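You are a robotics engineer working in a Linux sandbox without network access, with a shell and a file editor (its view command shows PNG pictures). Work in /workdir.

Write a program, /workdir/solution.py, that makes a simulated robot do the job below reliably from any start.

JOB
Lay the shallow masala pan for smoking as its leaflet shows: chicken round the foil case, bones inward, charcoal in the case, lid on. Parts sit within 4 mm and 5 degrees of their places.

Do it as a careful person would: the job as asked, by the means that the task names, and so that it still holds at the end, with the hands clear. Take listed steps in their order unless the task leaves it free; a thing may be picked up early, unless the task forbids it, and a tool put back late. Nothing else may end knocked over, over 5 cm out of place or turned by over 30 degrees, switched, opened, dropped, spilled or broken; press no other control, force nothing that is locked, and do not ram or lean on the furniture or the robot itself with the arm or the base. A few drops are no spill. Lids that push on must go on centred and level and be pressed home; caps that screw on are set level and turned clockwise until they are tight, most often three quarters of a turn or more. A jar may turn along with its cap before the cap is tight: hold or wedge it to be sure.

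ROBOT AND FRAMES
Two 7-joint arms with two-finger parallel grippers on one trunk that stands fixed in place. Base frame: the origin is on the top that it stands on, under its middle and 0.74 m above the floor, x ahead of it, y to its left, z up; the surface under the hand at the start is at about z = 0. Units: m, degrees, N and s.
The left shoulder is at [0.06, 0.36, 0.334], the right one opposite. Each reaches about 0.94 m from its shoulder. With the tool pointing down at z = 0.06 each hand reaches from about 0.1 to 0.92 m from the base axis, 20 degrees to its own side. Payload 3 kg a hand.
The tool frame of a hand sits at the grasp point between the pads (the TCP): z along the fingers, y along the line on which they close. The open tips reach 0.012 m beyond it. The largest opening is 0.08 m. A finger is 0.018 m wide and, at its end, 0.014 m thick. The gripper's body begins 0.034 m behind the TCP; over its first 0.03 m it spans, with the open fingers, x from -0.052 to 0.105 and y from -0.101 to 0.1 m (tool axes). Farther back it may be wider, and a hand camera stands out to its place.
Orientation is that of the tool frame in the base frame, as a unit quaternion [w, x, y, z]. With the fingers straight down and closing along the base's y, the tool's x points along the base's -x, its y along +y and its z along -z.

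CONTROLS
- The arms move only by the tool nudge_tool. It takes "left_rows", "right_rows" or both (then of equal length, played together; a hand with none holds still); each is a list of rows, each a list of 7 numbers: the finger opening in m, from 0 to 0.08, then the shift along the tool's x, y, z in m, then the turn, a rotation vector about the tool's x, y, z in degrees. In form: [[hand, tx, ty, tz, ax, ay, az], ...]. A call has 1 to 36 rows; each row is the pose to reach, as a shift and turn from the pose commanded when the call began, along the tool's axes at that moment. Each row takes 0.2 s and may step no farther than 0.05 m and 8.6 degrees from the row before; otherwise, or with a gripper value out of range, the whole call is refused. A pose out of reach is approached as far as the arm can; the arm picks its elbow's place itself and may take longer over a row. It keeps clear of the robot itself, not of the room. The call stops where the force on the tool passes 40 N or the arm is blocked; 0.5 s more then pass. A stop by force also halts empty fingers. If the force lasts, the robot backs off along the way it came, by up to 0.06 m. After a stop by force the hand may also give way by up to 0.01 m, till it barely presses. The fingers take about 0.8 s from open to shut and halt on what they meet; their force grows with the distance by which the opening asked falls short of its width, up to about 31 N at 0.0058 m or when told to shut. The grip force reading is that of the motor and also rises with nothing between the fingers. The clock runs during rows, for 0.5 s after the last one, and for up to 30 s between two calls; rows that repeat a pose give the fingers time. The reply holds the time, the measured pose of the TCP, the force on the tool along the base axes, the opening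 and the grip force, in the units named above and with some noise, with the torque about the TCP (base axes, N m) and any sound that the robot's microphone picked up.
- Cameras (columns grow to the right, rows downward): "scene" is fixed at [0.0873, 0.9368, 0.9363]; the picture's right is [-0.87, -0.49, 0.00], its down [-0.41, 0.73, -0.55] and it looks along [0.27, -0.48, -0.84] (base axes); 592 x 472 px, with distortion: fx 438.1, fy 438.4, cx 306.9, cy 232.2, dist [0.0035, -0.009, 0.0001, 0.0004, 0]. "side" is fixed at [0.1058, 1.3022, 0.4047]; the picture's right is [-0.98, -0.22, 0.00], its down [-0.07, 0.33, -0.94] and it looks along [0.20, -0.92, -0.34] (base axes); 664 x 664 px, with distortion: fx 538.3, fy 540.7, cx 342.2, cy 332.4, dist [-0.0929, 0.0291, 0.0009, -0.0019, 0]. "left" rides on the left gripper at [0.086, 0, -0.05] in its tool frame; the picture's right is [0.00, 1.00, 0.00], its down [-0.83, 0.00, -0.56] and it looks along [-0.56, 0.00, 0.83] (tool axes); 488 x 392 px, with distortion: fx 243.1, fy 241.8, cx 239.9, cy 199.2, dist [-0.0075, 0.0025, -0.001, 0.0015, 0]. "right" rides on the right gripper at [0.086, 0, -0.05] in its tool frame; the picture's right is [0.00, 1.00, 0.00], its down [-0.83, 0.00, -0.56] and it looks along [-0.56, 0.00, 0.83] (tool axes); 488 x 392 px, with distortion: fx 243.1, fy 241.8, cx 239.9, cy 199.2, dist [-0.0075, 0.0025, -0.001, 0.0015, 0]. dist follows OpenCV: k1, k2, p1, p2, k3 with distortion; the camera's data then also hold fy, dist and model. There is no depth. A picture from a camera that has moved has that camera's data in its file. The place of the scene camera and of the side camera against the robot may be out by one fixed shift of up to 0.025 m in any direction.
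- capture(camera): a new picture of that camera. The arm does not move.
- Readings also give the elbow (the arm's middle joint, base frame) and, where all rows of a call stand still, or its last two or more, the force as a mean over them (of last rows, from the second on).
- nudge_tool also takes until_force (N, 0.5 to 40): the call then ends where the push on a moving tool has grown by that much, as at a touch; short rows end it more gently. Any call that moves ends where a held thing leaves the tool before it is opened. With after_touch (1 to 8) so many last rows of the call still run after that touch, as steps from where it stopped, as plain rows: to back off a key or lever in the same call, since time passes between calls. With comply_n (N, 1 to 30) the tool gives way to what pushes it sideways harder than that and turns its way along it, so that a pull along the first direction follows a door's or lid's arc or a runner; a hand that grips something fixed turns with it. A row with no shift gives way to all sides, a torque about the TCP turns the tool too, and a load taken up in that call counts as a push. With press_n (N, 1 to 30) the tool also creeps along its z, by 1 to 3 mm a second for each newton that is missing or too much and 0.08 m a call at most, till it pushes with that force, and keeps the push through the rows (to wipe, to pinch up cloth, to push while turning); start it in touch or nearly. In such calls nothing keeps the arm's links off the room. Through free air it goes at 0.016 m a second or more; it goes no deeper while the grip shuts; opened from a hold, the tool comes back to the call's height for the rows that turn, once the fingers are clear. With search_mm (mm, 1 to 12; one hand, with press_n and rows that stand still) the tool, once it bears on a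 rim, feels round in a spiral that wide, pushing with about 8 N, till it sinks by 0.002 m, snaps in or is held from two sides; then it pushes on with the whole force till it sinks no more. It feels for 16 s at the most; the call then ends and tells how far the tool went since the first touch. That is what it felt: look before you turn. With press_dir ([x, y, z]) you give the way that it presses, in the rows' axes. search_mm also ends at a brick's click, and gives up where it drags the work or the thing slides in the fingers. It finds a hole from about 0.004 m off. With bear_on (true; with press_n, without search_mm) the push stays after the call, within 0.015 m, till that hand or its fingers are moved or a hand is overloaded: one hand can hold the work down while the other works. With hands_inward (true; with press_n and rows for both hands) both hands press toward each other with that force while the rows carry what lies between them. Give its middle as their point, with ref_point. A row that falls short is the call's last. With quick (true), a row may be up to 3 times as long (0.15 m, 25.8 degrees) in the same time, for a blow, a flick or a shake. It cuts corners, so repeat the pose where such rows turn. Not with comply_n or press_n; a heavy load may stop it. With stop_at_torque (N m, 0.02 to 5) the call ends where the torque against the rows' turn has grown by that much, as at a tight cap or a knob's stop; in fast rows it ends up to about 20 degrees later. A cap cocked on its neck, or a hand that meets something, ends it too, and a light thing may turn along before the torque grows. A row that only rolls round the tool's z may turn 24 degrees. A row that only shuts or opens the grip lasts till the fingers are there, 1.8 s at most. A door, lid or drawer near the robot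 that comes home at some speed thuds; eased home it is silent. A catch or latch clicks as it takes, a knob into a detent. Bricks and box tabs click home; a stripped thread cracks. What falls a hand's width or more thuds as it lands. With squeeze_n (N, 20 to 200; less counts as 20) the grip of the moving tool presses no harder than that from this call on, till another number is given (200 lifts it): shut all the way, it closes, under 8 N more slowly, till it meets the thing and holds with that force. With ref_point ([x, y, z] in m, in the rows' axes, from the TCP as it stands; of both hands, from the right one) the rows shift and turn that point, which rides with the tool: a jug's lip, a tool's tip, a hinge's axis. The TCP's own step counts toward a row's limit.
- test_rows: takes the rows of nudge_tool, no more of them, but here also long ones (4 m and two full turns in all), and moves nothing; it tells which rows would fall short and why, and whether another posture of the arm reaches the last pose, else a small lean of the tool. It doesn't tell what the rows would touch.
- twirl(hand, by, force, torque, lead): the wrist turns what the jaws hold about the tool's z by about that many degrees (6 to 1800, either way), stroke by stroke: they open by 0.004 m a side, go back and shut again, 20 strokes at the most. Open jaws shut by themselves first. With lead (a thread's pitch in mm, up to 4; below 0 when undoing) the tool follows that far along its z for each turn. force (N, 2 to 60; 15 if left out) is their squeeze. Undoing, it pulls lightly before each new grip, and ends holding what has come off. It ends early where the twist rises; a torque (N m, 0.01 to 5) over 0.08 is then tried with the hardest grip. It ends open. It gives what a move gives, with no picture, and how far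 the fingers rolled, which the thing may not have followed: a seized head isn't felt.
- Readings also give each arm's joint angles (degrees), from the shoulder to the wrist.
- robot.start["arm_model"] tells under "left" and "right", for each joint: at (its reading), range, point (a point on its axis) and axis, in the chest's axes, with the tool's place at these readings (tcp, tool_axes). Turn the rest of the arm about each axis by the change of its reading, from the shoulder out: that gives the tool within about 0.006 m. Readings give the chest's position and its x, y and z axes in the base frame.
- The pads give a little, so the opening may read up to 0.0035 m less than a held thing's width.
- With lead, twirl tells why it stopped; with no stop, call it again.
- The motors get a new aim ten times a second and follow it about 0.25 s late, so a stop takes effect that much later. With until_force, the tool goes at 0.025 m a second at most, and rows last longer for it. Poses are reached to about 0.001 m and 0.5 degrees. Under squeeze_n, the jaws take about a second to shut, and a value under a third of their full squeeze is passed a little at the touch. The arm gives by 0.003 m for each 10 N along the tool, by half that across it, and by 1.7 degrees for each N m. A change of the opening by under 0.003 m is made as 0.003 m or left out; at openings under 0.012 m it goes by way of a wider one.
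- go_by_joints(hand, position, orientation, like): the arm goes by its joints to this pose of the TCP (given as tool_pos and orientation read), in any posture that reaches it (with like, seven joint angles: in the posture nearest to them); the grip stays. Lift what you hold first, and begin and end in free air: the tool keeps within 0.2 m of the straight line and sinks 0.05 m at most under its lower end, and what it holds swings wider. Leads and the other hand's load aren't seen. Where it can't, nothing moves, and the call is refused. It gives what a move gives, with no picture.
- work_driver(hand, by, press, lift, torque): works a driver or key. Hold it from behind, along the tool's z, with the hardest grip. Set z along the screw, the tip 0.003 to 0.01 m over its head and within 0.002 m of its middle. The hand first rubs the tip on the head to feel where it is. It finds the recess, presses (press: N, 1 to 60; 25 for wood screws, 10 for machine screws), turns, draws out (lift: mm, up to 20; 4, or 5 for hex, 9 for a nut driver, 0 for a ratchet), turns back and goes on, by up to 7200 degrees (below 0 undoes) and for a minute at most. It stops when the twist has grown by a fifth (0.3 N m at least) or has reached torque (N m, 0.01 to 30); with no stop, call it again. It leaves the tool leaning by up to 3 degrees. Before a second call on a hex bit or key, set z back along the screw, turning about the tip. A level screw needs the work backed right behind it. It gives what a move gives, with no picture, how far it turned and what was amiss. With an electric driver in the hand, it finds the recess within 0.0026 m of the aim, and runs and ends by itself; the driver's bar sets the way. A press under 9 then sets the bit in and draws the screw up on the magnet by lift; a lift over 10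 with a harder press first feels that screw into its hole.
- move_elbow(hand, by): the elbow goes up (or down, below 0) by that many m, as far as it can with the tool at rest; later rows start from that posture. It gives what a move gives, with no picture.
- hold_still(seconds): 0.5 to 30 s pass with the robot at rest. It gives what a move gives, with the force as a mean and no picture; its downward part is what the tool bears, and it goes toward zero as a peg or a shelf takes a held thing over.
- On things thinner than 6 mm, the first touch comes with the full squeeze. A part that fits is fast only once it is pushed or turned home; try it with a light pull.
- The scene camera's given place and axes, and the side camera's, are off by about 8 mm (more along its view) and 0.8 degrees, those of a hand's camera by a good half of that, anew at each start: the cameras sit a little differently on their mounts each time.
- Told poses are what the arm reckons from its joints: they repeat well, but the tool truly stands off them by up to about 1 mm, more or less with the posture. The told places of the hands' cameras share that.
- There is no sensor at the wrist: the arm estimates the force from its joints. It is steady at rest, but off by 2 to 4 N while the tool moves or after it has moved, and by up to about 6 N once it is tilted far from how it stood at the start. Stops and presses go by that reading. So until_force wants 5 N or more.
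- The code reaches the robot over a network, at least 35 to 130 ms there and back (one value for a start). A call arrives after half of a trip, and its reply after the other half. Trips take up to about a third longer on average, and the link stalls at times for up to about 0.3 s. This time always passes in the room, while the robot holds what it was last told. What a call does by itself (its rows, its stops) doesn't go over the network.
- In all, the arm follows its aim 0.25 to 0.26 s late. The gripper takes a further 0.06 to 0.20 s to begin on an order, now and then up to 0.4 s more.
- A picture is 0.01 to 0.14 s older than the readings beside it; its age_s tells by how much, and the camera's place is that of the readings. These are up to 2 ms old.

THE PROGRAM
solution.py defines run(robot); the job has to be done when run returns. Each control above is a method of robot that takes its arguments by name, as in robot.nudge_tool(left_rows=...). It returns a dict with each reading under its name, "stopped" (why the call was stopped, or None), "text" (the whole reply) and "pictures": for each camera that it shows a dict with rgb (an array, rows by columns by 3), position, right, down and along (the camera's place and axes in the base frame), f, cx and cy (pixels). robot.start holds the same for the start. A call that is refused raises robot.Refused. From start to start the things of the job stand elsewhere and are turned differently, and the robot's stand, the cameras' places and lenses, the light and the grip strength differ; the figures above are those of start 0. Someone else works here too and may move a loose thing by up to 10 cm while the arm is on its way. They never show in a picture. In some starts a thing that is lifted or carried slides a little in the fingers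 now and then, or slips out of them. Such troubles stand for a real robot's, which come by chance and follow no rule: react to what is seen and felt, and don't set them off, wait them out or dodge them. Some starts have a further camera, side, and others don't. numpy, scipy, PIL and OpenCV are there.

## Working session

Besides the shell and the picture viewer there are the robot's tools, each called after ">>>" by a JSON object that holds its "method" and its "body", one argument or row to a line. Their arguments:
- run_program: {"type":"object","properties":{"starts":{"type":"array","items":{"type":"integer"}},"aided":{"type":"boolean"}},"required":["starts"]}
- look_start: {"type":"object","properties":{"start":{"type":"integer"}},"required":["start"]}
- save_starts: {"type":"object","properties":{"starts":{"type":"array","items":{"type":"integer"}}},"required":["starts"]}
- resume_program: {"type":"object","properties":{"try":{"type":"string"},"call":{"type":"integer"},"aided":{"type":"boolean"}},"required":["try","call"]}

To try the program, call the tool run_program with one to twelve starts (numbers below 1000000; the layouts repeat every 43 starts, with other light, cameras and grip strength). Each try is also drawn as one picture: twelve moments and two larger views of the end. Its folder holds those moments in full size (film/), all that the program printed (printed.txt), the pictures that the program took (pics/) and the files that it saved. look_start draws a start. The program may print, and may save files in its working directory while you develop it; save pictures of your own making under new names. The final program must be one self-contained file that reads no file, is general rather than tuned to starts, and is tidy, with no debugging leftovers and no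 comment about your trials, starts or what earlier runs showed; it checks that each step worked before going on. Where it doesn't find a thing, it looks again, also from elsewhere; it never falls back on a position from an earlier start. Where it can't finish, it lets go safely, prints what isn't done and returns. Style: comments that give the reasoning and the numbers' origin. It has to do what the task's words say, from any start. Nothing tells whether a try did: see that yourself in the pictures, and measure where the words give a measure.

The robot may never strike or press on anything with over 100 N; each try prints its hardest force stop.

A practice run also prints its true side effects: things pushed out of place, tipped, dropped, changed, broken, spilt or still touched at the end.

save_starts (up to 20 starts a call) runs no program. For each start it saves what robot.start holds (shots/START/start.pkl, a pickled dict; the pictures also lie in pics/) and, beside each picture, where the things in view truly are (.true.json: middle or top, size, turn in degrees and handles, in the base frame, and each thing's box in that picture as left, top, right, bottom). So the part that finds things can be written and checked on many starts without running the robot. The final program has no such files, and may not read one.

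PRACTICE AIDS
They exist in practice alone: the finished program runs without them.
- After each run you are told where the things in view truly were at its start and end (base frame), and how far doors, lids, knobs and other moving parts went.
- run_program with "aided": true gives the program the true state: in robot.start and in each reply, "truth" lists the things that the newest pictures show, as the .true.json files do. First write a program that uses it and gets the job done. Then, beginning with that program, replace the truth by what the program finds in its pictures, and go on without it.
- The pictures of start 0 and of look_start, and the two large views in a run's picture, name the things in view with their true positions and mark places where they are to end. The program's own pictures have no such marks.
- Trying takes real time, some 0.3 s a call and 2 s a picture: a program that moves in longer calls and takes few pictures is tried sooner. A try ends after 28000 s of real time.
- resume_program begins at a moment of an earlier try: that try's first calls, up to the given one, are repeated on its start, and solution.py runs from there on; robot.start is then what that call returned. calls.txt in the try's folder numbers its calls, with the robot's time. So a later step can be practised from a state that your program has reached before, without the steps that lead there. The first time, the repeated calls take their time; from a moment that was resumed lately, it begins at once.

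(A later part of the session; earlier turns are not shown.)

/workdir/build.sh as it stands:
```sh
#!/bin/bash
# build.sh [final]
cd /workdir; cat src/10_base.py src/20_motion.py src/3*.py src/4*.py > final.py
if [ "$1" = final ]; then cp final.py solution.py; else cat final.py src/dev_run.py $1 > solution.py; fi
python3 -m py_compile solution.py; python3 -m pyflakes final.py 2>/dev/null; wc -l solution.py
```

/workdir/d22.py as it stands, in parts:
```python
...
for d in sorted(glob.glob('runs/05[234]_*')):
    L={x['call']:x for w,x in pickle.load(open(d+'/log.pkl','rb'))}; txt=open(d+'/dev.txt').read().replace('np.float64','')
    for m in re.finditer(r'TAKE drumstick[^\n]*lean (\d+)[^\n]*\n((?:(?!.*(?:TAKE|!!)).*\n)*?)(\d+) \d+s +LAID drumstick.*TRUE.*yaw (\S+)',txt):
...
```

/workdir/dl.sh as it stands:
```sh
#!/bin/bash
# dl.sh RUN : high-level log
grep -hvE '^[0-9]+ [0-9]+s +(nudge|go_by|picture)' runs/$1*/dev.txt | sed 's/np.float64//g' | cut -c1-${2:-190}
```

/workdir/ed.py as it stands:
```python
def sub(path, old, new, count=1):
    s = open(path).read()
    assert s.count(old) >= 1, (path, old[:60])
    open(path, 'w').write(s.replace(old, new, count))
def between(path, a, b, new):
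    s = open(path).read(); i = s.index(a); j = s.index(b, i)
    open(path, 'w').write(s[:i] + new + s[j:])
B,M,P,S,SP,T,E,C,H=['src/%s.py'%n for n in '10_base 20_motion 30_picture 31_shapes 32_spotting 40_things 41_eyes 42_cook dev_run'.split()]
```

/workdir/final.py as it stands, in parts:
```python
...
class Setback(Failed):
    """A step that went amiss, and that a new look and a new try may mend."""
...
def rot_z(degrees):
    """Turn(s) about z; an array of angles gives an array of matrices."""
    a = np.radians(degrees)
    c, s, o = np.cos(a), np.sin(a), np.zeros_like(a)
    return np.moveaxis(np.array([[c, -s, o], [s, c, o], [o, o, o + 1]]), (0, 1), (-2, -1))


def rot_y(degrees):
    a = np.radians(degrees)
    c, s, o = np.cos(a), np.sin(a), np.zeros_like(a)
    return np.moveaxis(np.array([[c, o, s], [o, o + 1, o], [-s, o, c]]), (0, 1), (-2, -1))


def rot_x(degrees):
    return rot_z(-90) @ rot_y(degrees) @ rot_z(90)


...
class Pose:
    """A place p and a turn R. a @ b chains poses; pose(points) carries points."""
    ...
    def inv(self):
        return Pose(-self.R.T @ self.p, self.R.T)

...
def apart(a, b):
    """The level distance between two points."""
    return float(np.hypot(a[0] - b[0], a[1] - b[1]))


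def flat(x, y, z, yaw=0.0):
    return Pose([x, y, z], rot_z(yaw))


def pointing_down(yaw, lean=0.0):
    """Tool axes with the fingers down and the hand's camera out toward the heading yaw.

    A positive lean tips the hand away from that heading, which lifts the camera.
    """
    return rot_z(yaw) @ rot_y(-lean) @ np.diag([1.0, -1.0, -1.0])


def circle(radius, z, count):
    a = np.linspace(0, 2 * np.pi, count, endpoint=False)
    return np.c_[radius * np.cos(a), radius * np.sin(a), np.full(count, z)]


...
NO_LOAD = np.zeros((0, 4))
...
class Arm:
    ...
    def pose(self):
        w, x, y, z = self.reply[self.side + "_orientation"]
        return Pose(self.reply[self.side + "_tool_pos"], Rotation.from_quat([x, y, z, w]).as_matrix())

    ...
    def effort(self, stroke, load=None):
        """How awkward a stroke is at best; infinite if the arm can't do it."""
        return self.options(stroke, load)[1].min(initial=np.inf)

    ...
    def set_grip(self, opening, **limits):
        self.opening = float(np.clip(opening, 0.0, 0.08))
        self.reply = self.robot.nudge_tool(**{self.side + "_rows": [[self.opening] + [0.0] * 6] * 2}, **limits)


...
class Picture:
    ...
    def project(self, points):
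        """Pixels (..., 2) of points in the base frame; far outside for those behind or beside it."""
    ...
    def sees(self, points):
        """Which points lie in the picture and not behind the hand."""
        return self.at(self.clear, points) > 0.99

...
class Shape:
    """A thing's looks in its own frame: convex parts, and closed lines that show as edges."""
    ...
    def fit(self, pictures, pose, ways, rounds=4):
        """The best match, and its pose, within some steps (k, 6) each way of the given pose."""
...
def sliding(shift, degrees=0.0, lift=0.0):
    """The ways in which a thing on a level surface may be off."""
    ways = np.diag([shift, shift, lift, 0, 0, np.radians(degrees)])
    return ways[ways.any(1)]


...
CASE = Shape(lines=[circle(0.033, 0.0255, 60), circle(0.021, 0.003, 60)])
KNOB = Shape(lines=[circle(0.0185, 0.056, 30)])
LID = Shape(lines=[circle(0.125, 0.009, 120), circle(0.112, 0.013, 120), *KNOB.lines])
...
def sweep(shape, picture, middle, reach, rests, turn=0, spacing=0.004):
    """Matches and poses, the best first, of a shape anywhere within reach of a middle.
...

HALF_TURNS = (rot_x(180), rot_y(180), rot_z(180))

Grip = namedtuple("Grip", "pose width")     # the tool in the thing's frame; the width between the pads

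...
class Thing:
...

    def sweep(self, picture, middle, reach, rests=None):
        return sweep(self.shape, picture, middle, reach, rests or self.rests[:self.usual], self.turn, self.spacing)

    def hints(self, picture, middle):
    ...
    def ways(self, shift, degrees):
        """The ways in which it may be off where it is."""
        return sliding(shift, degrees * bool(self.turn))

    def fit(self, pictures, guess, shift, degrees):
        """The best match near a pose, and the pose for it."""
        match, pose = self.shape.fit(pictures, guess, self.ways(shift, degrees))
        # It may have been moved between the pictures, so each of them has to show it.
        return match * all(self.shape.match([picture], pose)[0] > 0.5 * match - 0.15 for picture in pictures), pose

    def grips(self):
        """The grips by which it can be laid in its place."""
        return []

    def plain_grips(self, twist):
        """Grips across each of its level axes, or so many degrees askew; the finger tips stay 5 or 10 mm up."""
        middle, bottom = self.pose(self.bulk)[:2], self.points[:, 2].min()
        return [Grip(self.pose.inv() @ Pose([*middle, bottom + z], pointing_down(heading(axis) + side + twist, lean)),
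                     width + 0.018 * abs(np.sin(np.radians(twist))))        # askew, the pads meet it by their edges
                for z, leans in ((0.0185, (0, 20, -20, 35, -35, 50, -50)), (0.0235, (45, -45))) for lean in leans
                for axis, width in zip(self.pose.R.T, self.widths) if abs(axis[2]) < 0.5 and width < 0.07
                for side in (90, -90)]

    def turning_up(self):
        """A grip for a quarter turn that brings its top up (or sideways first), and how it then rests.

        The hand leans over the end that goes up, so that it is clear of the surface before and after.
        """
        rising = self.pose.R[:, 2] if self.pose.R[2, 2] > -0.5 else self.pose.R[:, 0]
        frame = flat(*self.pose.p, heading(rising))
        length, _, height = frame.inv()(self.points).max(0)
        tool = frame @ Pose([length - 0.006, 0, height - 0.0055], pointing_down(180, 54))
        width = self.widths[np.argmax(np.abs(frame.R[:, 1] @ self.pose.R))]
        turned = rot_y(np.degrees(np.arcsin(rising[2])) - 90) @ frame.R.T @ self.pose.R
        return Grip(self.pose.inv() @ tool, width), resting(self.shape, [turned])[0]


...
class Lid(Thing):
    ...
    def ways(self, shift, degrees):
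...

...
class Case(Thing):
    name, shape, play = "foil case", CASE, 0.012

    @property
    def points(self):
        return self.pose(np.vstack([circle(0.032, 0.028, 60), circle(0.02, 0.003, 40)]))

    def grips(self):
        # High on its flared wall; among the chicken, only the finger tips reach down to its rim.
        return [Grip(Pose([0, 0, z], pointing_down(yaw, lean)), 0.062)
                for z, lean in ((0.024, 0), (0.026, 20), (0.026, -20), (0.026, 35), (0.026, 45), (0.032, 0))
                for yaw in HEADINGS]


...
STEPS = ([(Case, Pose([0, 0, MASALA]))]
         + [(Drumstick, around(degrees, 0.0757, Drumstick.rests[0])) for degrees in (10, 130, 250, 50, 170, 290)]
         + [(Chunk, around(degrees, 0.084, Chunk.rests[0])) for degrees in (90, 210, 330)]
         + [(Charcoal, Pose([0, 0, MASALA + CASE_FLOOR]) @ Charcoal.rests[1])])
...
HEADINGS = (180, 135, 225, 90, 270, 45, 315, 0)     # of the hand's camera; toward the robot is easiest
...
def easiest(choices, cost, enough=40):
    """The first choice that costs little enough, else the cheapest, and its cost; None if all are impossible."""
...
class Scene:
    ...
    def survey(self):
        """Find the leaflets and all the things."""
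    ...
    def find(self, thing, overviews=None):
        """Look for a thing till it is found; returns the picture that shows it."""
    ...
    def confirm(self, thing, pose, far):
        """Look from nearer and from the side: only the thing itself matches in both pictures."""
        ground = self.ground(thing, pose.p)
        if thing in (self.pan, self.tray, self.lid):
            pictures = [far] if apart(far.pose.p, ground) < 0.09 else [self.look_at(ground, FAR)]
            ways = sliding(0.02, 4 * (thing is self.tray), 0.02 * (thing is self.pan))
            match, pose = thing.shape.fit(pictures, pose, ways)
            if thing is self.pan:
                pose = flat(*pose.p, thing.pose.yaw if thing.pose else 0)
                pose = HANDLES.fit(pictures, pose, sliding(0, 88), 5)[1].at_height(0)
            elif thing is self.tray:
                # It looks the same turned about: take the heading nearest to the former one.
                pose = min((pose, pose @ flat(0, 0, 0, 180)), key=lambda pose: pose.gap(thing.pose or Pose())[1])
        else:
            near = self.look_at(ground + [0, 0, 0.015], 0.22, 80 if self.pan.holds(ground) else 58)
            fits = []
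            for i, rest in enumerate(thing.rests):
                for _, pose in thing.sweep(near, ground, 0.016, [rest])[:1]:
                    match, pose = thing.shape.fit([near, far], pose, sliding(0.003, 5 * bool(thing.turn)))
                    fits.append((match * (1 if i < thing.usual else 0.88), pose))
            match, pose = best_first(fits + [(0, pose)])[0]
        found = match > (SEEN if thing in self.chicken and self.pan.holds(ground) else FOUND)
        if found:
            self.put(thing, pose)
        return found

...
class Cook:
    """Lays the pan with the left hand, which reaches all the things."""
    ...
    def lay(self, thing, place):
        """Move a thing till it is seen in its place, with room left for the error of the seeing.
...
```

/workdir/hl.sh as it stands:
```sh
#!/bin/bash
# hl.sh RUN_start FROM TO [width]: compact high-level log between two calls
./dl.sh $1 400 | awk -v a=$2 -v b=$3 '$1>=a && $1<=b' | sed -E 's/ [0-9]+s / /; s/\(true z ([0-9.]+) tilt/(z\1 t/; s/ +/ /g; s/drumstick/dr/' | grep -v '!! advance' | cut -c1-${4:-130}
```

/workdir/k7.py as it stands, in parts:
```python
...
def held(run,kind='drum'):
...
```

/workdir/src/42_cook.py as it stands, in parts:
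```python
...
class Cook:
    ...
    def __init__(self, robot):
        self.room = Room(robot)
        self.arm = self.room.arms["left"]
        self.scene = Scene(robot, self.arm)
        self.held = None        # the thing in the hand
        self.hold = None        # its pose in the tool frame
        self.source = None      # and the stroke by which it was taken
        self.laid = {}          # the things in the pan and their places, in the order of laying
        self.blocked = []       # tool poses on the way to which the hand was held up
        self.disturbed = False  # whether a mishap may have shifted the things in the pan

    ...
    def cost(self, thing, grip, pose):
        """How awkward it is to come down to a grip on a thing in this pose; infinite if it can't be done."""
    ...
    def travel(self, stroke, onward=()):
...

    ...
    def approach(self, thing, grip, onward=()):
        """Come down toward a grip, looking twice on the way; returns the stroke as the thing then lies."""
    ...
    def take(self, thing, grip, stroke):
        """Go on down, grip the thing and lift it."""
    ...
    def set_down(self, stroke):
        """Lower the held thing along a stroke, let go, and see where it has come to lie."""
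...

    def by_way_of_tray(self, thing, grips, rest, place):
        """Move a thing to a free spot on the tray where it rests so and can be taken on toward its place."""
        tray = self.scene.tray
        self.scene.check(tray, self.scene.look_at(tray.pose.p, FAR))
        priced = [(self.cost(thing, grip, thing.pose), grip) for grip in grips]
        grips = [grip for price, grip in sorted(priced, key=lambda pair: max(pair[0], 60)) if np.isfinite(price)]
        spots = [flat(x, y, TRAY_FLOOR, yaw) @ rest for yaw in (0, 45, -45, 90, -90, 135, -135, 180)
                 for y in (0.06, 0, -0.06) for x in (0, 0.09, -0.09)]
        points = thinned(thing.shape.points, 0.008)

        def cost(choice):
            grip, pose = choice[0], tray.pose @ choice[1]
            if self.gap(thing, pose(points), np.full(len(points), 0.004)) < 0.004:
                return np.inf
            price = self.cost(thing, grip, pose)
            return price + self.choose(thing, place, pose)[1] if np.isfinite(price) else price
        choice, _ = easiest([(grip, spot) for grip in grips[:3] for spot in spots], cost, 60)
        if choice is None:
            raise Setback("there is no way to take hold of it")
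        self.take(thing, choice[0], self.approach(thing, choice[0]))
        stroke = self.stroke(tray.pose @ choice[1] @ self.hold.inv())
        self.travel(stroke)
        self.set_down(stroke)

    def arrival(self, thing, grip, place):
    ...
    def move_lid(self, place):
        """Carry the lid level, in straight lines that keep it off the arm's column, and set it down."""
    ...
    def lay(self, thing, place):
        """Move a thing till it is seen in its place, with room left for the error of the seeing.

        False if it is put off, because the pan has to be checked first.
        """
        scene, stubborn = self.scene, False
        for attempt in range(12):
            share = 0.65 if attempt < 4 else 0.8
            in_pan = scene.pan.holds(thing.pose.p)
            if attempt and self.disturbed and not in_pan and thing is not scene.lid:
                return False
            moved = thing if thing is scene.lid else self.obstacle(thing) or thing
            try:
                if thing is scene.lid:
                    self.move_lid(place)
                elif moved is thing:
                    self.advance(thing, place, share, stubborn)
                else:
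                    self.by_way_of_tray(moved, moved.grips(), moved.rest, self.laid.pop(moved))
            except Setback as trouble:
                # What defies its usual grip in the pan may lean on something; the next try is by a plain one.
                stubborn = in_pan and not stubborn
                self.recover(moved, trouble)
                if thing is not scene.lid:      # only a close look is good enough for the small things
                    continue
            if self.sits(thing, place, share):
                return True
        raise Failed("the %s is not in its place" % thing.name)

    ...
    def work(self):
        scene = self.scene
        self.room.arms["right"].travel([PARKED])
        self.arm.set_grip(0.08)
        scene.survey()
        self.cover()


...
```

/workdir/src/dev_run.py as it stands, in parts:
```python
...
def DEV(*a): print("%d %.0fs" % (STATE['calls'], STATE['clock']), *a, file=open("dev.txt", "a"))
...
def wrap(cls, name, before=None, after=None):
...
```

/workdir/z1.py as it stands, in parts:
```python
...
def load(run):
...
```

>>> {"method": "run_program", "body": {
  "starts": [1296,1339],
  "aided": true
}}

```text
start 1296: the program ran to its end; ended at 200 s after 134 calls; force stops 0; side effects: none; picture: runs/069_start1296/film.png
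truly, at the start (base frame, m): shallow masala pan middle [0.312, 0.502, 0.038], turned 5.0 degrees; marinated drumstick middle [0.243, 0.866, 0.019], turned 1.0 degrees; marinated drumstick middle [0.249, 0.798, 0.019], turned 1.0 degrees; marinated thigh chunk middle [0.254, 0.73, 0.02], turned 1.0 degrees; marinated drumstick middle [0.341, 0.874, 0.019], turned 5.0 degrees; marinated drumstick middle [0.346, 0.806, 0.019], turned 5.0 degrees; marinated thigh chunk middle [0.351, 0.738, 0.02], turned 5.0 degrees; marinated drumstick middle [0.439, 0.882, 0.019], turned 9.0 degrees; marinated drumstick middle [0.444, 0.815, 0.019], turned 9.0 degrees; marinated thigh chunk middle [0.449, 0.747, 0.02], turned 9.0 degrees; pleated foil case middle [0.676, 0.266, 0.015], turned 11.0 degrees; charcoal chunk middle [0.499, 0.149, 0.012], turned 53.0 degrees; domed pan lid middle [0.263, 0.184, 0.029], turned 92.0 degrees; green tikka cube middle [0.446, -0.005, 0.026], turned -83.0 degrees; orange tikka cube middle [0.379, -0.005, 0.026], turned -97.0 degrees; green tikka cube middle [0.446, -0.075, 0.026], turned -97.0 degrees
truly, at the end (base frame, m): shallow masala pan middle [0.312, 0.502, 0.038], turned 5.0 degrees; marinated drumstick middle [0.243, 0.866, 0.019], turned 1.0 degrees; marinated drumstick middle [0.249, 0.798, 0.019], turned 1.0 degrees; marinated thigh chunk middle [0.254, 0.73, 0.02], turned 1.0 degrees; marinated drumstick middle [0.341, 0.874, 0.019], turned 5.0 degrees; marinated drumstick middle [0.346, 0.806, 0.019], turned 5.0 degrees; marinated thigh chunk middle [0.351, 0.738, 0.02], turned 5.0 degrees; marinated drumstick middle [0.439, 0.882, 0.019], turned 9.0 degrees; marinated drumstick middle [0.444, 0.815, 0.019], turned 9.0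 degrees; marinated thigh chunk middle [0.449, 0.747, 0.02], turned 9.0 degrees; pleated foil case middle [0.68, 0.249, 0.015], turned 9.0 degrees; charcoal chunk middle [0.499, 0.149, 0.012], turned 53.0 degrees; domed pan lid middle [0.263, 0.184, 0.029], turned 92.0 degrees; green tikka cube middle [0.446, -0.005, 0.026], turned -83.0 degrees; orange tikka cube middle [0.379, -0.005, 0.026], turned -97.0 degrees; chilli cup middle [0.245, -0.79, 0.021], turned -90.0 degrees
truly, parts that move: light switch rocker turns from -7 (shut) to 7 (open) degrees: 7 at the start, 7 to 7 on the way, 7 at the end
Stopped: it has slipped out of the fingers. Not done: foil case, drumstick, drumstick, drumstick, drumstick, drumstick, drumstick, chunk, chunk, chunk, charcoal, lid.

start 1339: the program ran to its end; ended at 506 s after 393 calls; force stops 0; side effects: none; picture: runs/069_start1339/film.png
truly, at the start (base frame, m): shallow masala pan middle [0.312, 0.502, 0.038], turned 5.0 degrees; marinated drumstick middle [0.243, 0.866, 0.019], turned 1.0 degrees; marinated drumstick middle [0.249, 0.798, 0.019], turned 1.0 degrees; marinated thigh chunk middle [0.254, 0.73, 0.02], turned 1.0 degrees; marinated drumstick middle [0.341, 0.874, 0.019], turned 5.0 degrees; marinated drumstick middle [0.346, 0.806, 0.019], turned 5.0 degrees; marinated thigh chunk middle [0.351, 0.738, 0.02], turned 5.0 degrees; marinated drumstick middle [0.439, 0.882, 0.019], turned 9.0 degrees; marinated drumstick middle [0.444, 0.815, 0.019], turned 9.0 degrees; marinated thigh chunk middle [0.449, 0.747, 0.02], turned 9.0 degrees; pleated foil case middle [0.676, 0.266, 0.015], turned 11.0 degrees; charcoal chunk middle [0.499, 0.149, 0.012], turned 53.0 degrees;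 domed pan lid middle [0.263, 0.184, 0.029], turned 92.0 degrees; green tikka cube middle [0.446, -0.005, 0.026], turned -83.0 degrees; green tikka cube middle [0.446, -0.075, 0.026], turned -97.0 degrees; orange tikka cube middle [0.379, -0.005, 0.026], turned -97.0 degrees
truly, at the end (base frame, m): shallow masala pan middle [0.312, 0.502, 0.038], turned 5.0 degrees; marinated drumstick middle [0.243, 0.866, 0.019], turned 1.0 degrees; marinated drumstick middle [0.249, 0.798, 0.019], turned 1.0 degrees; marinated thigh chunk middle [0.254, 0.73, 0.02], turned 1.0 degrees; marinated drumstick middle [0.341, 0.874, 0.019], turned 5.0 degrees; marinated drumstick middle [0.346, 0.806, 0.019], turned 5.0 degrees; marinated thigh chunk middle [0.351, 0.738, 0.02], turned 5.0 degrees; marinated drumstick middle [0.439, 0.882, 0.019], turned 9.0 degrees; marinated drumstick middle [0.444, 0.815, 0.019], turned 9.0 degrees; marinated thigh chunk middle [0.449, 0.747, 0.02], turned 9.0 degrees; pleated foil case middle [0.676, 0.263, 0.015], turned 13.0 degrees; charcoal chunk middle [0.499, 0.149, 0.012], turned 53.0 degrees; domed pan lid middle [0.263, 0.184, 0.029], turned 92.0 degrees; green tikka cube middle [0.446, -0.005, 0.026], turned -83.0 degrees; orange tikka cube middle [0.379, -0.005, 0.026], turned -97.0 degrees; chilli cup middle [0.245, -0.79, 0.021], turned -90.0 degrees
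truly, parts that move: light switch rocker turns from -7 (shut) to 7 (open) degrees: 7 at the start, 7 to 7 on the way, 7 at the end
```

```bash
cd /workdir; for s in 1296 1339; do echo == $s; ./hl.sh 069_start$s 0 720 150 | grep -E "SURVEYED|check pan|TAKE|STAGED|!!" | cut -c1-120 | head -14; done; grep "left the tool" -B7 runs/069_start1296/dev.txt | sed 's/np.float64//g' | cut -c1-130
```

```text
== 1296
84 SURVEYED mount [ 1.7 2.9 12.5] [ 0.44 -0. 0.26] pan [0.312 0.5016 0. ] yaw 4.1 tilt 0 ERR -0.0 -0.4 yaw -0.9 (z0.0380
84 TAKE foil case [0.677 0.265 0. ] yaw 0 lean 45 width 0.062 cost 73
106 check pan True 1.73 [ 0.5 -0.3 0. ] [0.3123 0.5013 0. ] yaw 4.1 tilt 0 ERR 0.3 -0.7 yaw -0.9 (z0.0380 t 0)
121 STAGED foil case seen [ 1.8 1.1 -0. ] [-0. 0. 0.]
121 TAKE foil case [0.679 0.267 0. ] yaw 0 lean 45 width 0.062 cost 77
132 !! take it has slipped out of the fingers match 1.20
== 1339
84 SURVEYED mount [ 2.6 -0.5 2.3] [ 0.17 -0.03 0.12] pan [0.3121 0.5016 0. ] yaw 4.0 tilt 0 ERR 0.1 -0.4 yaw -1.0 (z0.03
84 TAKE foil case [0.678 0.266 0. ] yaw 0 lean 45 width 0.062 cost 74
109 check pan True 1.77 [ 0.3 -0.2 0. ] [0.3123 0.5015 0. ] yaw 4.0 tilt 0 ERR 0.3 -0.5 yaw -1.0 (z0.0380 t 0)
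123 STAGED foil case seen [-0.3 -0.4 0. ] [-0. 0. -0.]
123 TAKE foil case [ 0.676 0.266 -0. ] yaw 0 lean 45 width 0.062 cost 69
142 check pan True 1.74 [0.3 0. 0. ] [0.3125 0.5015 0. ] yaw 4.0 tilt 0 ERR 0.5 -0.5 yaw -1.0 (z0.0380 t 0)
158 STAGED foil case seen [-0.4 -0.5 0. ] [-0. 0. -0.]
158 TAKE foil case [0.676 0.265 0. ] yaw 0 lean 45 width 0.062 cost 65
176 check pan True 1.71 [ 0.1 -0.1 0. ] [0.3125 0.5014 0. ] yaw 4.0 tilt 0 ERR 0.5 -0.6 yaw -1.0 (z0.0380 t 0)
191 STAGED foil case seen [ 0.3 -0.2 -0. ] [-0. 0. -0.]
191 TAKE foil case [0.676 0.265 0. ] yaw 0 lean 45 width 0.062 cost 67
211 check pan True 1.73 [0.1 0.1 0. ] [0.3126 0.5015 0. ] yaw 4.0 tilt 0 ERR 0.6 -0.5 yaw -1.0 (z0.0380 t 0)
226 STAGED foil case seen [ 0.5 -0.5 -0. ] [-0. 0. -0.]
226 TAKE foil case [0.676 0.265 0. ] yaw 0 lean 45 width 0.062 cost 68
126 190s       nudge [0.6778, 0.2664, 0.0666] [-11, 36, 18, 113, -146, 17, -38] [-3.2, 1.2, 0.5] 0.0763   
127 190s    picture 23 approach
127 190s   see foil case [1.2]  [0.6784 0.2668 0.0001] yaw 0.0 tilt 0 ERR -0.6 -0.2 yaw 0.0 (true z 0.0150 tilt 0)
128 191s       nudge [0.676, 0.267, 0.0666] [-11, 36, 18, 113, -146, 17, -38] [-2.6, 1.0, 1.8] 0.0763   
129 193s       nudge [0.6784, 0.2663, 0.0335] [-12, 41, 18, 111, -149, 20, -36] [-3.6, 2.6, 0.5] 0.0763  {'until_force': 9} 
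130 194s       nudge [0.6787, 0.267, 0.0259] [-11, 42, 18, 111, -149, 20, -37] [-2.8, 1.5, 0.5] 0.0763  {'until_force': 7} 
131 196s       nudge [0.6787, 0.267, 0.026] [-11, 42, 18, 111, -149, 20, -37] [-2.8, 1.6, 0.6] 0.0614   
132 198s       nudge [0.6726, 0.2667, 0.1261] [-10, 28, 15, 116, -140, 11, -42] [-3.1, 0.9, 1.5] 0.0403 STOPPED stopped in row 5 (
```

```bash
cd /workdir && cat runs/0[56]*/dev.txt | grep -o "TAKE .*" | sed -E 's/\[.*\] yaw \S+//; s/width.*//' | sort | uniq -c | awk '$NF<0' ; cat > z7.py <<'EOF'
exec(open('z1.py').read().split("if __name__")[0])
L,pic=load('runs/065_start1296'); c=np.array([0.485,0.395,0]); ims=[]
flip=Pose([0,0,0.0285],rot_x(180))
for i in range(15,len(L)):
    p=pic(i); d=np.linalg.norm(p.pose.p-c)
    if not p.sees(c[None])[0] or d>0.45: continue
    u=p.project(c+[0,0,0.015]).round().astype(int)
    if min(u)<50 or u[0]>438 or u[1]>342: continue
    a=CASE.fit([p],flat(*c),sliding(0.008)); b=CASE.fit([p],flat(*c)@flip,sliding(0.008))
    r=[max((round(Shape(lines=[circle(rr,z,60)]).fit([p],flat(*c),sliding(0.002))[0],2),rr) for rr in R) for z,R in ((0.001,(0.031,0.032,0.033,0.034)),(0.029,(0.02,0.021,0.022,0.023)))]
    print(i,L[i][0],'d %.2f'%d,'up %.2f flipped %.2f'%(a[0],b[0]),(b[1].p-c)[:2]*1000,r)
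    ims.append(cv2.resize(p.rgb[u[1]-50:u[1]+50,u[0]-50:u[0]+50].astype(np.uint8),(250,250),interpolation=cv2.INTER_CUBIC))
Image.fromarray(np.hstack(ims[:4])).save('z7.png')
EOF
python3 z7.py | head -14
```

```text
      5 TAKE charcoal  lean -20 
      4 TAKE chunk  lean -20 
      3 TAKE chunk  lean -35 
15 find d 0.34 up 0.72 flipped 1.31 [-1.3 -0.2] [(1.28, 0.033), (2.33, 0.022)]
16 find/confirm d 0.22 up 0.54 flipped 0.85 [2.3 0.5] [(0.91, 0.033), (2.23, 0.022)]
20 find d 0.32 up 0.81 flipped 1.06 [-1.1 -1.1] [(1.08, 0.031), (2.2, 0.022)]
21 find/confirm d 0.22 up 0.53 flipped 0.87 [2.3 0.9] [(0.88, 0.033), (2.22, 0.022)]
22 find/confirm d 0.31 up 0.32 flipped 0.55 [ 0.3 -2.8] [(0.45, 0.031), (1.16, 0.022)]
27 find d 0.32 up 0.82 flipped 1.02 [ 2.2 -0.5] [(1.01, 0.033), (2.16, 0.022)]
28 find/confirm d 0.22 up 0.50 flipped 0.81 [2.2 0.6] [(0.91, 0.033), (2.23, 0.022)]
29 find/confirm d 0.31 up 0.38 flipped 0.60 [-0.5 -3.8] [(0.42, 0.031), (1.47, 0.022)]
30 find d 0.32 up 0.82 flipped 0.97 [ 2.3 -0.5] [(1.01, 0.031), (2.11, 0.022)]
31 find/confirm d 0.22 up 0.51 flipped 0.84 [-1.2 -1.1] [(0.86, 0.033), (2.23, 0.022)]
32 find/confirm d 0.31 up 0.40 flipped 0.58 [-0.5 -3.7] [(0.4, 0.031), (1.41, 0.022)]
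35 find/confirm d 0.23 up 0.46 flipped 0.85 [1.9 0.6] [(0.93, 0.033), (1.96, 0.022)]
37 find d 0.34 up 0.55 flipped 1.04 [ 1.7 -2.1] [(1.0, 0.033), (1.98, 0.022)]
38 find/confirm d 0.22 up 0.47 flipped 0.88 [-1.1 -1.2] [(0.94, 0.033), (2.21, 0.022)]
```

View /workdir/z7.png

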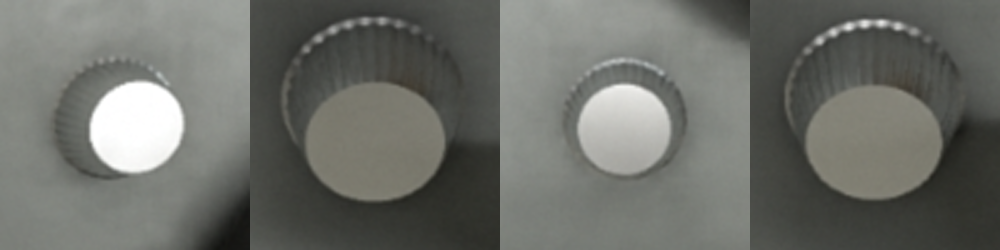

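```bash
cd /workdir && cat > z8.py <<'EOF'
exec(open('z1.py').read().split("if __name__")[0])
def both(near,far,c):
    o=[]
    for rest in (Pose(),*[Pose([0,0,h],rot_x(180)) for h in (0.030,0.031,0.032)]):
        f=sweep(CASE,near,c,0.016,[rest],0,0.004)[:1]
        m,p=CASE.fit([near,far],f[0][1],sliding(0.003)) if f else (0,Pose(c))
        o+=[m,apart(p.p,c)*1000]
    return o
np.set_printoptions(precision=2)
L,pic=load('runs/065_start1296'); c=np.array([0.485,0.395,0])
for i in (15,20,27,30,37): print(np.array(both(pic(i+1),pic(i),c)))
R=[]
for run in sorted(glob.glob('runs/05[3468]*')+glob.glob('runs/061*')):
    try: L,pic=load(run)
    except Exception: continue
    for i in range(7,14):
        T=[t for t in L[i][1]['truth'] if 'foil' in t['name']]
        if L[i][0]=='survey/find/confirm' and T and L[i-1][0]=='survey/find':
            c=np.array(T[0]['centre'])*[1,1,0]; p=pic(i)
            if np.linalg.norm(p.project(c)-[240,199])<30: R.append(both(p,pic(i-1),c)); break
R=np.array(R); print(len(R),R.mean(0),R.min(0),R.max(0),(R[:,4]/R[:,0]).max())
EOF
python3 z8.py
```

```text
[ 0.54 12.27  1.08  1.47  1.05  1.54  1.06  0.78]
[ 0.61 10.01  0.92  1.52  0.93  1.73  0.95  1.98]
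[ 0.52 12.23  0.91  1.7   0.91  2.03  0.92  2.12]
[ 0.55 11.9   0.88  1.86  0.87  1.31  0.88  2.29]
[ 0.47 12.24  0.91  2.06  0.93  1.37  0.94  0.75]
54 [ 1.37  1.13  0.56 14.4   0.59 12.71  0.6  11.59] [1.09 0.17 0.37 9.28 0.38 8.74 0.43 7.94] [ 1.6   3.36  0.73 20.42  0.75 21.08  0.78 18.2 ] 0.5177626911370599
```

```bash
cd /workdir && grep -H -A16 "lean -35" runs/0[56]*/dev.txt | grep -E "TAKE|until_force|!!" | sed 's/np.float64//g; s/runs.//; s/.dev.txt//; s/  */ /g' | cut -c1-150 | head -12
python3 - <<'EOF'
from ed import *
sub(S,'''KNOB = Shape(''','''UPTURNED_CASE = Shape(lines=[circle(0.033, 0.027, 60), circle(0.022, 0.0, 60)])        # by its rim and its foot
KNOB = Shape(''')
sub(T,'''    def sweep(self, picture, middle, reach, rests=None):
        return sweep(self.shape, picture, middle, reach, rests or self.rests[:self.usual], self.turn, self.spacing)
''','''    def looks(self, pose):
        """The shape that shows when it lies so."""
        return self.shape

    def sweep(self, picture, middle, reach, rests=None):
        rests = rests or self.rests[:self.usual]
        return sweep(self.looks(rests[0]), picture, middle, reach, rests, self.turn, self.spacing)
''')
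sub(T,'''        match, pose = self.shape.fit(pictures, guess, self.ways(shift, degrees))
        # It may have been moved between the pictures, so each of them has to show it.
        return match * all(self.shape.match([picture], pose)[0] > 0.5 * match - 0.15 for picture in pictures), pose
''','''        shape = self.looks(guess)
        match, pose = shape.fit(pictures, guess, self.ways(shift, degrees))
        # It may have been moved between the pictures, so each of them has to show it.
        return match * all(shape.match([picture], pose)[0] > 0.5 * match - 0.15 for picture in pictures), pose
''')
sub(T,'''((0.0185, (0, 20, -20, 35, -35, 50, -50)), (0.0235, (45, -45)))''','''((0.0185, (0, 20, -20, 35, 50)), (0.0235, (45,)))''')
sub(T,'''    name, shape, play = "foil case", CASE, 0.012
''','''    name, shape, play = "foil case", CASE, 0.012
    rests = [Pose(), Pose([0, 0, 0.029], rot_x(180))]
''')
sub(T,'''    def grips(self):
        # High on its flared wall;''','''    def looks(self, pose):
        return CASE if pose.R[2, 2] > 0 else UPTURNED_CASE

    def turning_up(self, yaw=180, lean=LOWEST_LEAN):
        """Upside down, it is held by its wall from any side; the quarter turn stands it on its rim."""
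        frame = flat(*self.pose.p, yaw + 180)
        grip = Grip(self.pose.inv() @ frame @ Pose([0, 0, -0.008], pointing_down(180, lean)), 0.059)
        return grip, Pose([0, 0, 0.034], rot_y(-90) @ frame.R.T @ self.pose.R)

    def grips(self):
        # High on its flared wall;''')
sub(T,'''pointing_down(180, 54))''','''pointing_down(180, LOWEST_LEAN))''')
sub(T,'''HALF_TURNS = (rot_x(180), rot_y(180), rot_z(180))
''','''HALF_TURNS = (rot_x(180), rot_y(180), rot_z(180))
LOWEST_LEAN = 54        # any farther, and the hand's cable plug would meet the surface
''')
sub(E,'''                    match, pose = thing.shape.fit([near, far], pose, sliding(0.003, 5 * bool(thing.turn)))''','''                    match, pose = thing.looks(rest).fit([near, far], pose, sliding(0.003, 5 * bool(thing.turn)))''')
sub(C,'''        self.take(thing, choice[0], self.approach(thing, choice[0]))
        stroke = self.stroke(tray.pose @ choice[1] @ self.hold.inv())
        self.travel(stroke)
        self.set_down(stroke)
''','''        self.set_aside(thing, choice[0], tray.pose @ choice[1])

    def turn_over(self, case):
        """Stand an upturned case on its rim where it first stood; let go, it rolls onto its foot.

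        Where the hand has no room to lie that low, the case is only moved there for now.
        """
        for lean in (LOWEST_LEAN, 25, 0):
            way, _ = easiest([case.turning_up(yaw, lean) for yaw in HEADINGS],
                             lambda way: self.cost(case, way[0], case.pose))
            if way:
                grip, rest = way if lean == LOWEST_LEAN else (way[0], case.rests[1])
                spot, _ = easiest([flat(*self.vacant, yaw) @ rest for yaw in HEADINGS],
                                  lambda spot: self.cost(case, grip, spot))
                if spot:
                    return self.set_aside(case, grip, spot)
        raise Setback("there is no way to take hold of it")
''')
sub(C,'''    def by_way_of_tray(self''','''    def set_aside(self, thing, grip, spot):
        self.take(thing, grip, self.approach(thing, grip))
        stroke = self.stroke(spot @ self.hold.inv())
        self.travel(stroke)
        self.set_down(stroke)

    def by_way_of_tray(self''')
sub(C,'''                    self.move_lid(place)
                elif moved is thing:''','''                    self.move_lid(place)
                elif moved is scene.case and not moved.upright:
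                    self.turn_over(moved)
                elif moved is thing:''')
sub(C,'''        self.disturbed = False  #''','''        self.vacant = None      # where the case first stood
        self.disturbed = False  #''')
sub(C,'''        scene.survey()
''','''        scene.survey()
        self.vacant = scene.case.pose.p
''')
EOF
cat x11.py; grep -n "Case" src/42_cook.py
```

```text
052_start1064:686 821s TAKE chunk [0.235 0.27 0.02 ] yaw -95 lean -35 width 0.047 cost 193
052_start1064:1081 1281s TAKE chunk [0.235 0.269 0.02 ] yaw -97 lean -35 width 0.047 cost 407
052_start1064:1306 1535s TAKE chunk [0.236 0.27 0.02 ] yaw -97 lean -35 width 0.047 cost 609

START0 = {"stopped": None, "clock": 0.0, "left_tool_pos": [0.0686, 0.7798, 0.2928], "left_orientation": [0.0, 0.0, 1.0, 0.0], "left_ft_force": [0.0, 0.0, 0.0], "left_torque": [0.0, 0.0, 0.0], "left_grip_width": 0.08, "left_grasp_force": 0.0, "left_joint angles": [-88.9, -19.4, 0.1, 145.5, 0.0, 53.9, -88.9], "left_elbow": [0.0602, 0.3331, 0.6599], "right_tool_pos": [0.6942, -0.36, 0.2928], "right_orientation": [0.0, 0.0, 1.0, 0.0], "right_ft_force": [0.0, 0.0, 0.0], "right_torque": [0.0, 0.0, 0.0], "right_grip_width": 0.08, "right_grasp_force": 0.0, "right_joint angles": [0.2, 16.8, -0.2, 102.1, 0.0, 61.2, -0.1], "right_elbow": [0.2299, -0.36, 0.6129], "chest position": [-0.0, 0.0, 0.3339], "chest axes": [[1.0, 0.0, 0.0], [0.0, 1.0, 0.0], [0.0, 0.0, 1.0]], "arm_model": {"left": {"at": [-88.94, -19.37, 0.11, 145.48, 0.05, 53.89, -88.86], "range": [[-164.0, 164.0], [-99.0, 99.0], [-164.0, 164.0], [6.0, 174.0], [-164.0, 164.0], [-33.0, 179.0], [-209.0, 119.0]], "point": [[0.06, 0.36, 0.0], [0.06, 0.36, 0.0], [0.0581, 0.2552, 0.2982], [0.0597, 0.3331, 0.3255], [0.0669, 0.6918, 0.1658], [0.0669, 0.6918, 0.1658], [0.0686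, 0.7798, 0.0588]], "axis": [[0.0, 0.0, -1.0], [-0.9998, 0.0185, 0.0], [0.0061, 0.3315, -0.9434], [-0.9998, 0.0204, 0.0006], [-0.0161, -0.8077, 0.5894], [-0.9998, 0.0199, 0.0], [0.0, 0.0001, 1.0]], "slides": [False, False, False, False, False, False, False], "tcp": [0.0686, 0.7798, -0.0412], "tool_axes": [[-1.0, -0.0001, 0.0], [-0.0001, 1.0, -0.0001], [0.0, -0.0001, -1.0]]}, "right": {"at": [0.16, 16.78, -0.18, 102.05, 0.05, 61.15, -0.07], "range": [[-164.0, 164.0], [-99.0, 99.0], [-164.0, 164.0], [6.0, 174.0], [-164.0, 164.0], [-33.0, 179.0], [-209.0, 119.0]], "point": [[0.06, -0.36, 0.0], [0.06, -0.36, 0.0], [0.1512, -0.3597, 0.3026], [0.2302, -0.3598, 0.2788], [0.6064, -0.36, 0.1658], [0.6064, -0.36, 0.1658], [0.6944, -0.3601, 0.0588]], "axis": [[0.0, 0.0, 1.0], [-0.0028, 1.0, 0.0], [0.2887, 0.0008, 0.9574], [0.0002, 1.0, -0.0009], [0.876, -0.0006, -0.4823], [0.0006, 1.0, -0.0002], [0.0002, -0.0002, -1.0]], "slides": [False, False, False, False, False, False, False], "tcp": [0.6944, -0.3601, -0.0412], "tool_axes": [[-1.0, -0.0006, -0.0002], [-0.0006, 1.0, -0.0002], [0.0002, -0.0002, -1.0]]}}}
def run(robot):
    robot.start = dict(START0, **robot.start)
    room = Room(robot); arm = room.arms['left']; arm.opening = 0.0
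    hover = arm.pose; low = Pose([0.2522, 0.5028, 0.0657], hover.R); bottom = Pose([0.251, 0.5028, 0.045], hover.R)
    def mv(p, step, **k):
        t = arm.reply['clock']; ok = arm.move(p, step=step, **k)
        return '%s%s %.1fs' % ('' if ok else 'BLOCK ', arm.joints[:3].round().astype(int).tolist(), arm.reply['clock'] - t), ok
    away = (low.p - arm.shoulder) * [1, 1, 0]; away /= np.linalg.norm(away); n = 0
    for cycle in range(45):
        for k in range(6):
            s, ok = mv(bottom if k else low, 0.03)
            if ok: break
        mv(bottom, 0.01); mv(low, 0.01)
        s, ok = mv(hover, (0.02, 0.03, 0.015)[cycle % 3]); o = [s]
        if not ok:
            way = n % 3; n += 1
            if way == 0:
                for p in (arm.pose.shifted(0.03 * away + [0, 0, 0.02]), hover.shifted(0.03 * away)): o.append(mv(p, 0.03)[0])
            elif way == 1:
                o.append(mv(hover.shifted(0.05 * away), 0.03)[0])
            else:
                note = arm.note
                def note2(r): note(r); o.append(str(arm.pose.p.round(3).tolist()) + str(arm.joints[:4].round().astype(int).tolist()))
                arm.note = note2
                try: arm.travel([hover.shifted(0.05 * away + [0, 0, 0.1])])
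                except Setback as e: o.append('NOWAY')
                arm.note = note
            print(way, ' | '.join(o))
            for k in range(4):
                if mv(hover, 0.03)[1]: break
```

```bash
cd /workdir && cat > x13.py <<'EOF'

# test of the recovery: the harness tips the case out of the hand on its way
RND = np.random.default_rng()
def _cover(s):
    case, place, arm = s.scene.case, STEPS[0][1], s.arm
    for i in range(4):
        grips = [Grip(Pose([0, 0, 0.026], pointing_down(y, l)), 0.062) for l in (50, 35, 20, 0) for y in HEADINGS]
        grip, _ = easiest(grips, lambda g: s.cost(case, g, case.pose), 200)
        s.take(case, grip, s.approach(case, grip)); arm.load = NO_LOAD
        lean = np.degrees(np.arcsin(arm.pose.R[2, 0]))
        t = RND.choice([0.15, 0.35, 1.0]); p = s.vacant * (1 - t) + s.scene.pan.pose.p * t
        tool, _ = easiest([Pose(p + [0, 0, z], pointing_down(y, l)) for l, z in ((-95, 0.21), (-80, 0.2), (-60, 0.17)) for y in RND.permutation(HEADINGS)], lambda t: arm.effort([t]), 150)
        arm.travel([tool]); DEV(' !! DROP', t, round(lean), round(np.degrees(np.arccos((arm.pose @ s.hold).R[2, 2]))))
        arm.set_grip(0.08); s.held.pose, s.held = flat(*p), None
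        s.scene.find(case); DEV(' !! LIES', case.upright, case.pose.p.round(2))
        if not s.lay(case, place): s.disturbed = False; s.lay(case, place)
        s.disturbed = False
        if i < 3:
            g, _ = easiest(case.grips(), lambda g: s.cost(case, g, case.pose) + min(s.cost(case, g, flat(*s.vacant, y)) for y in HEADINGS), 100)
            s.set_aside(case, g, min((flat(*s.vacant, y) for y in HEADINGS), key=lambda p: s.cost(case, g, p)))
Cook.cover = _cover
_recover = Cook.recover
def _recover2(s, t, e):
    import io, contextlib
    with contextlib.redirect_stdout(io.StringIO()): _recover(s, t, e)
Cook.recover = _recover2
wrap(Cook, 'turn_over', before=lambda s, c: DEV(' !! TURN'))
EOF
./build.sh x13.py
```

```text
1909 solution.py
```

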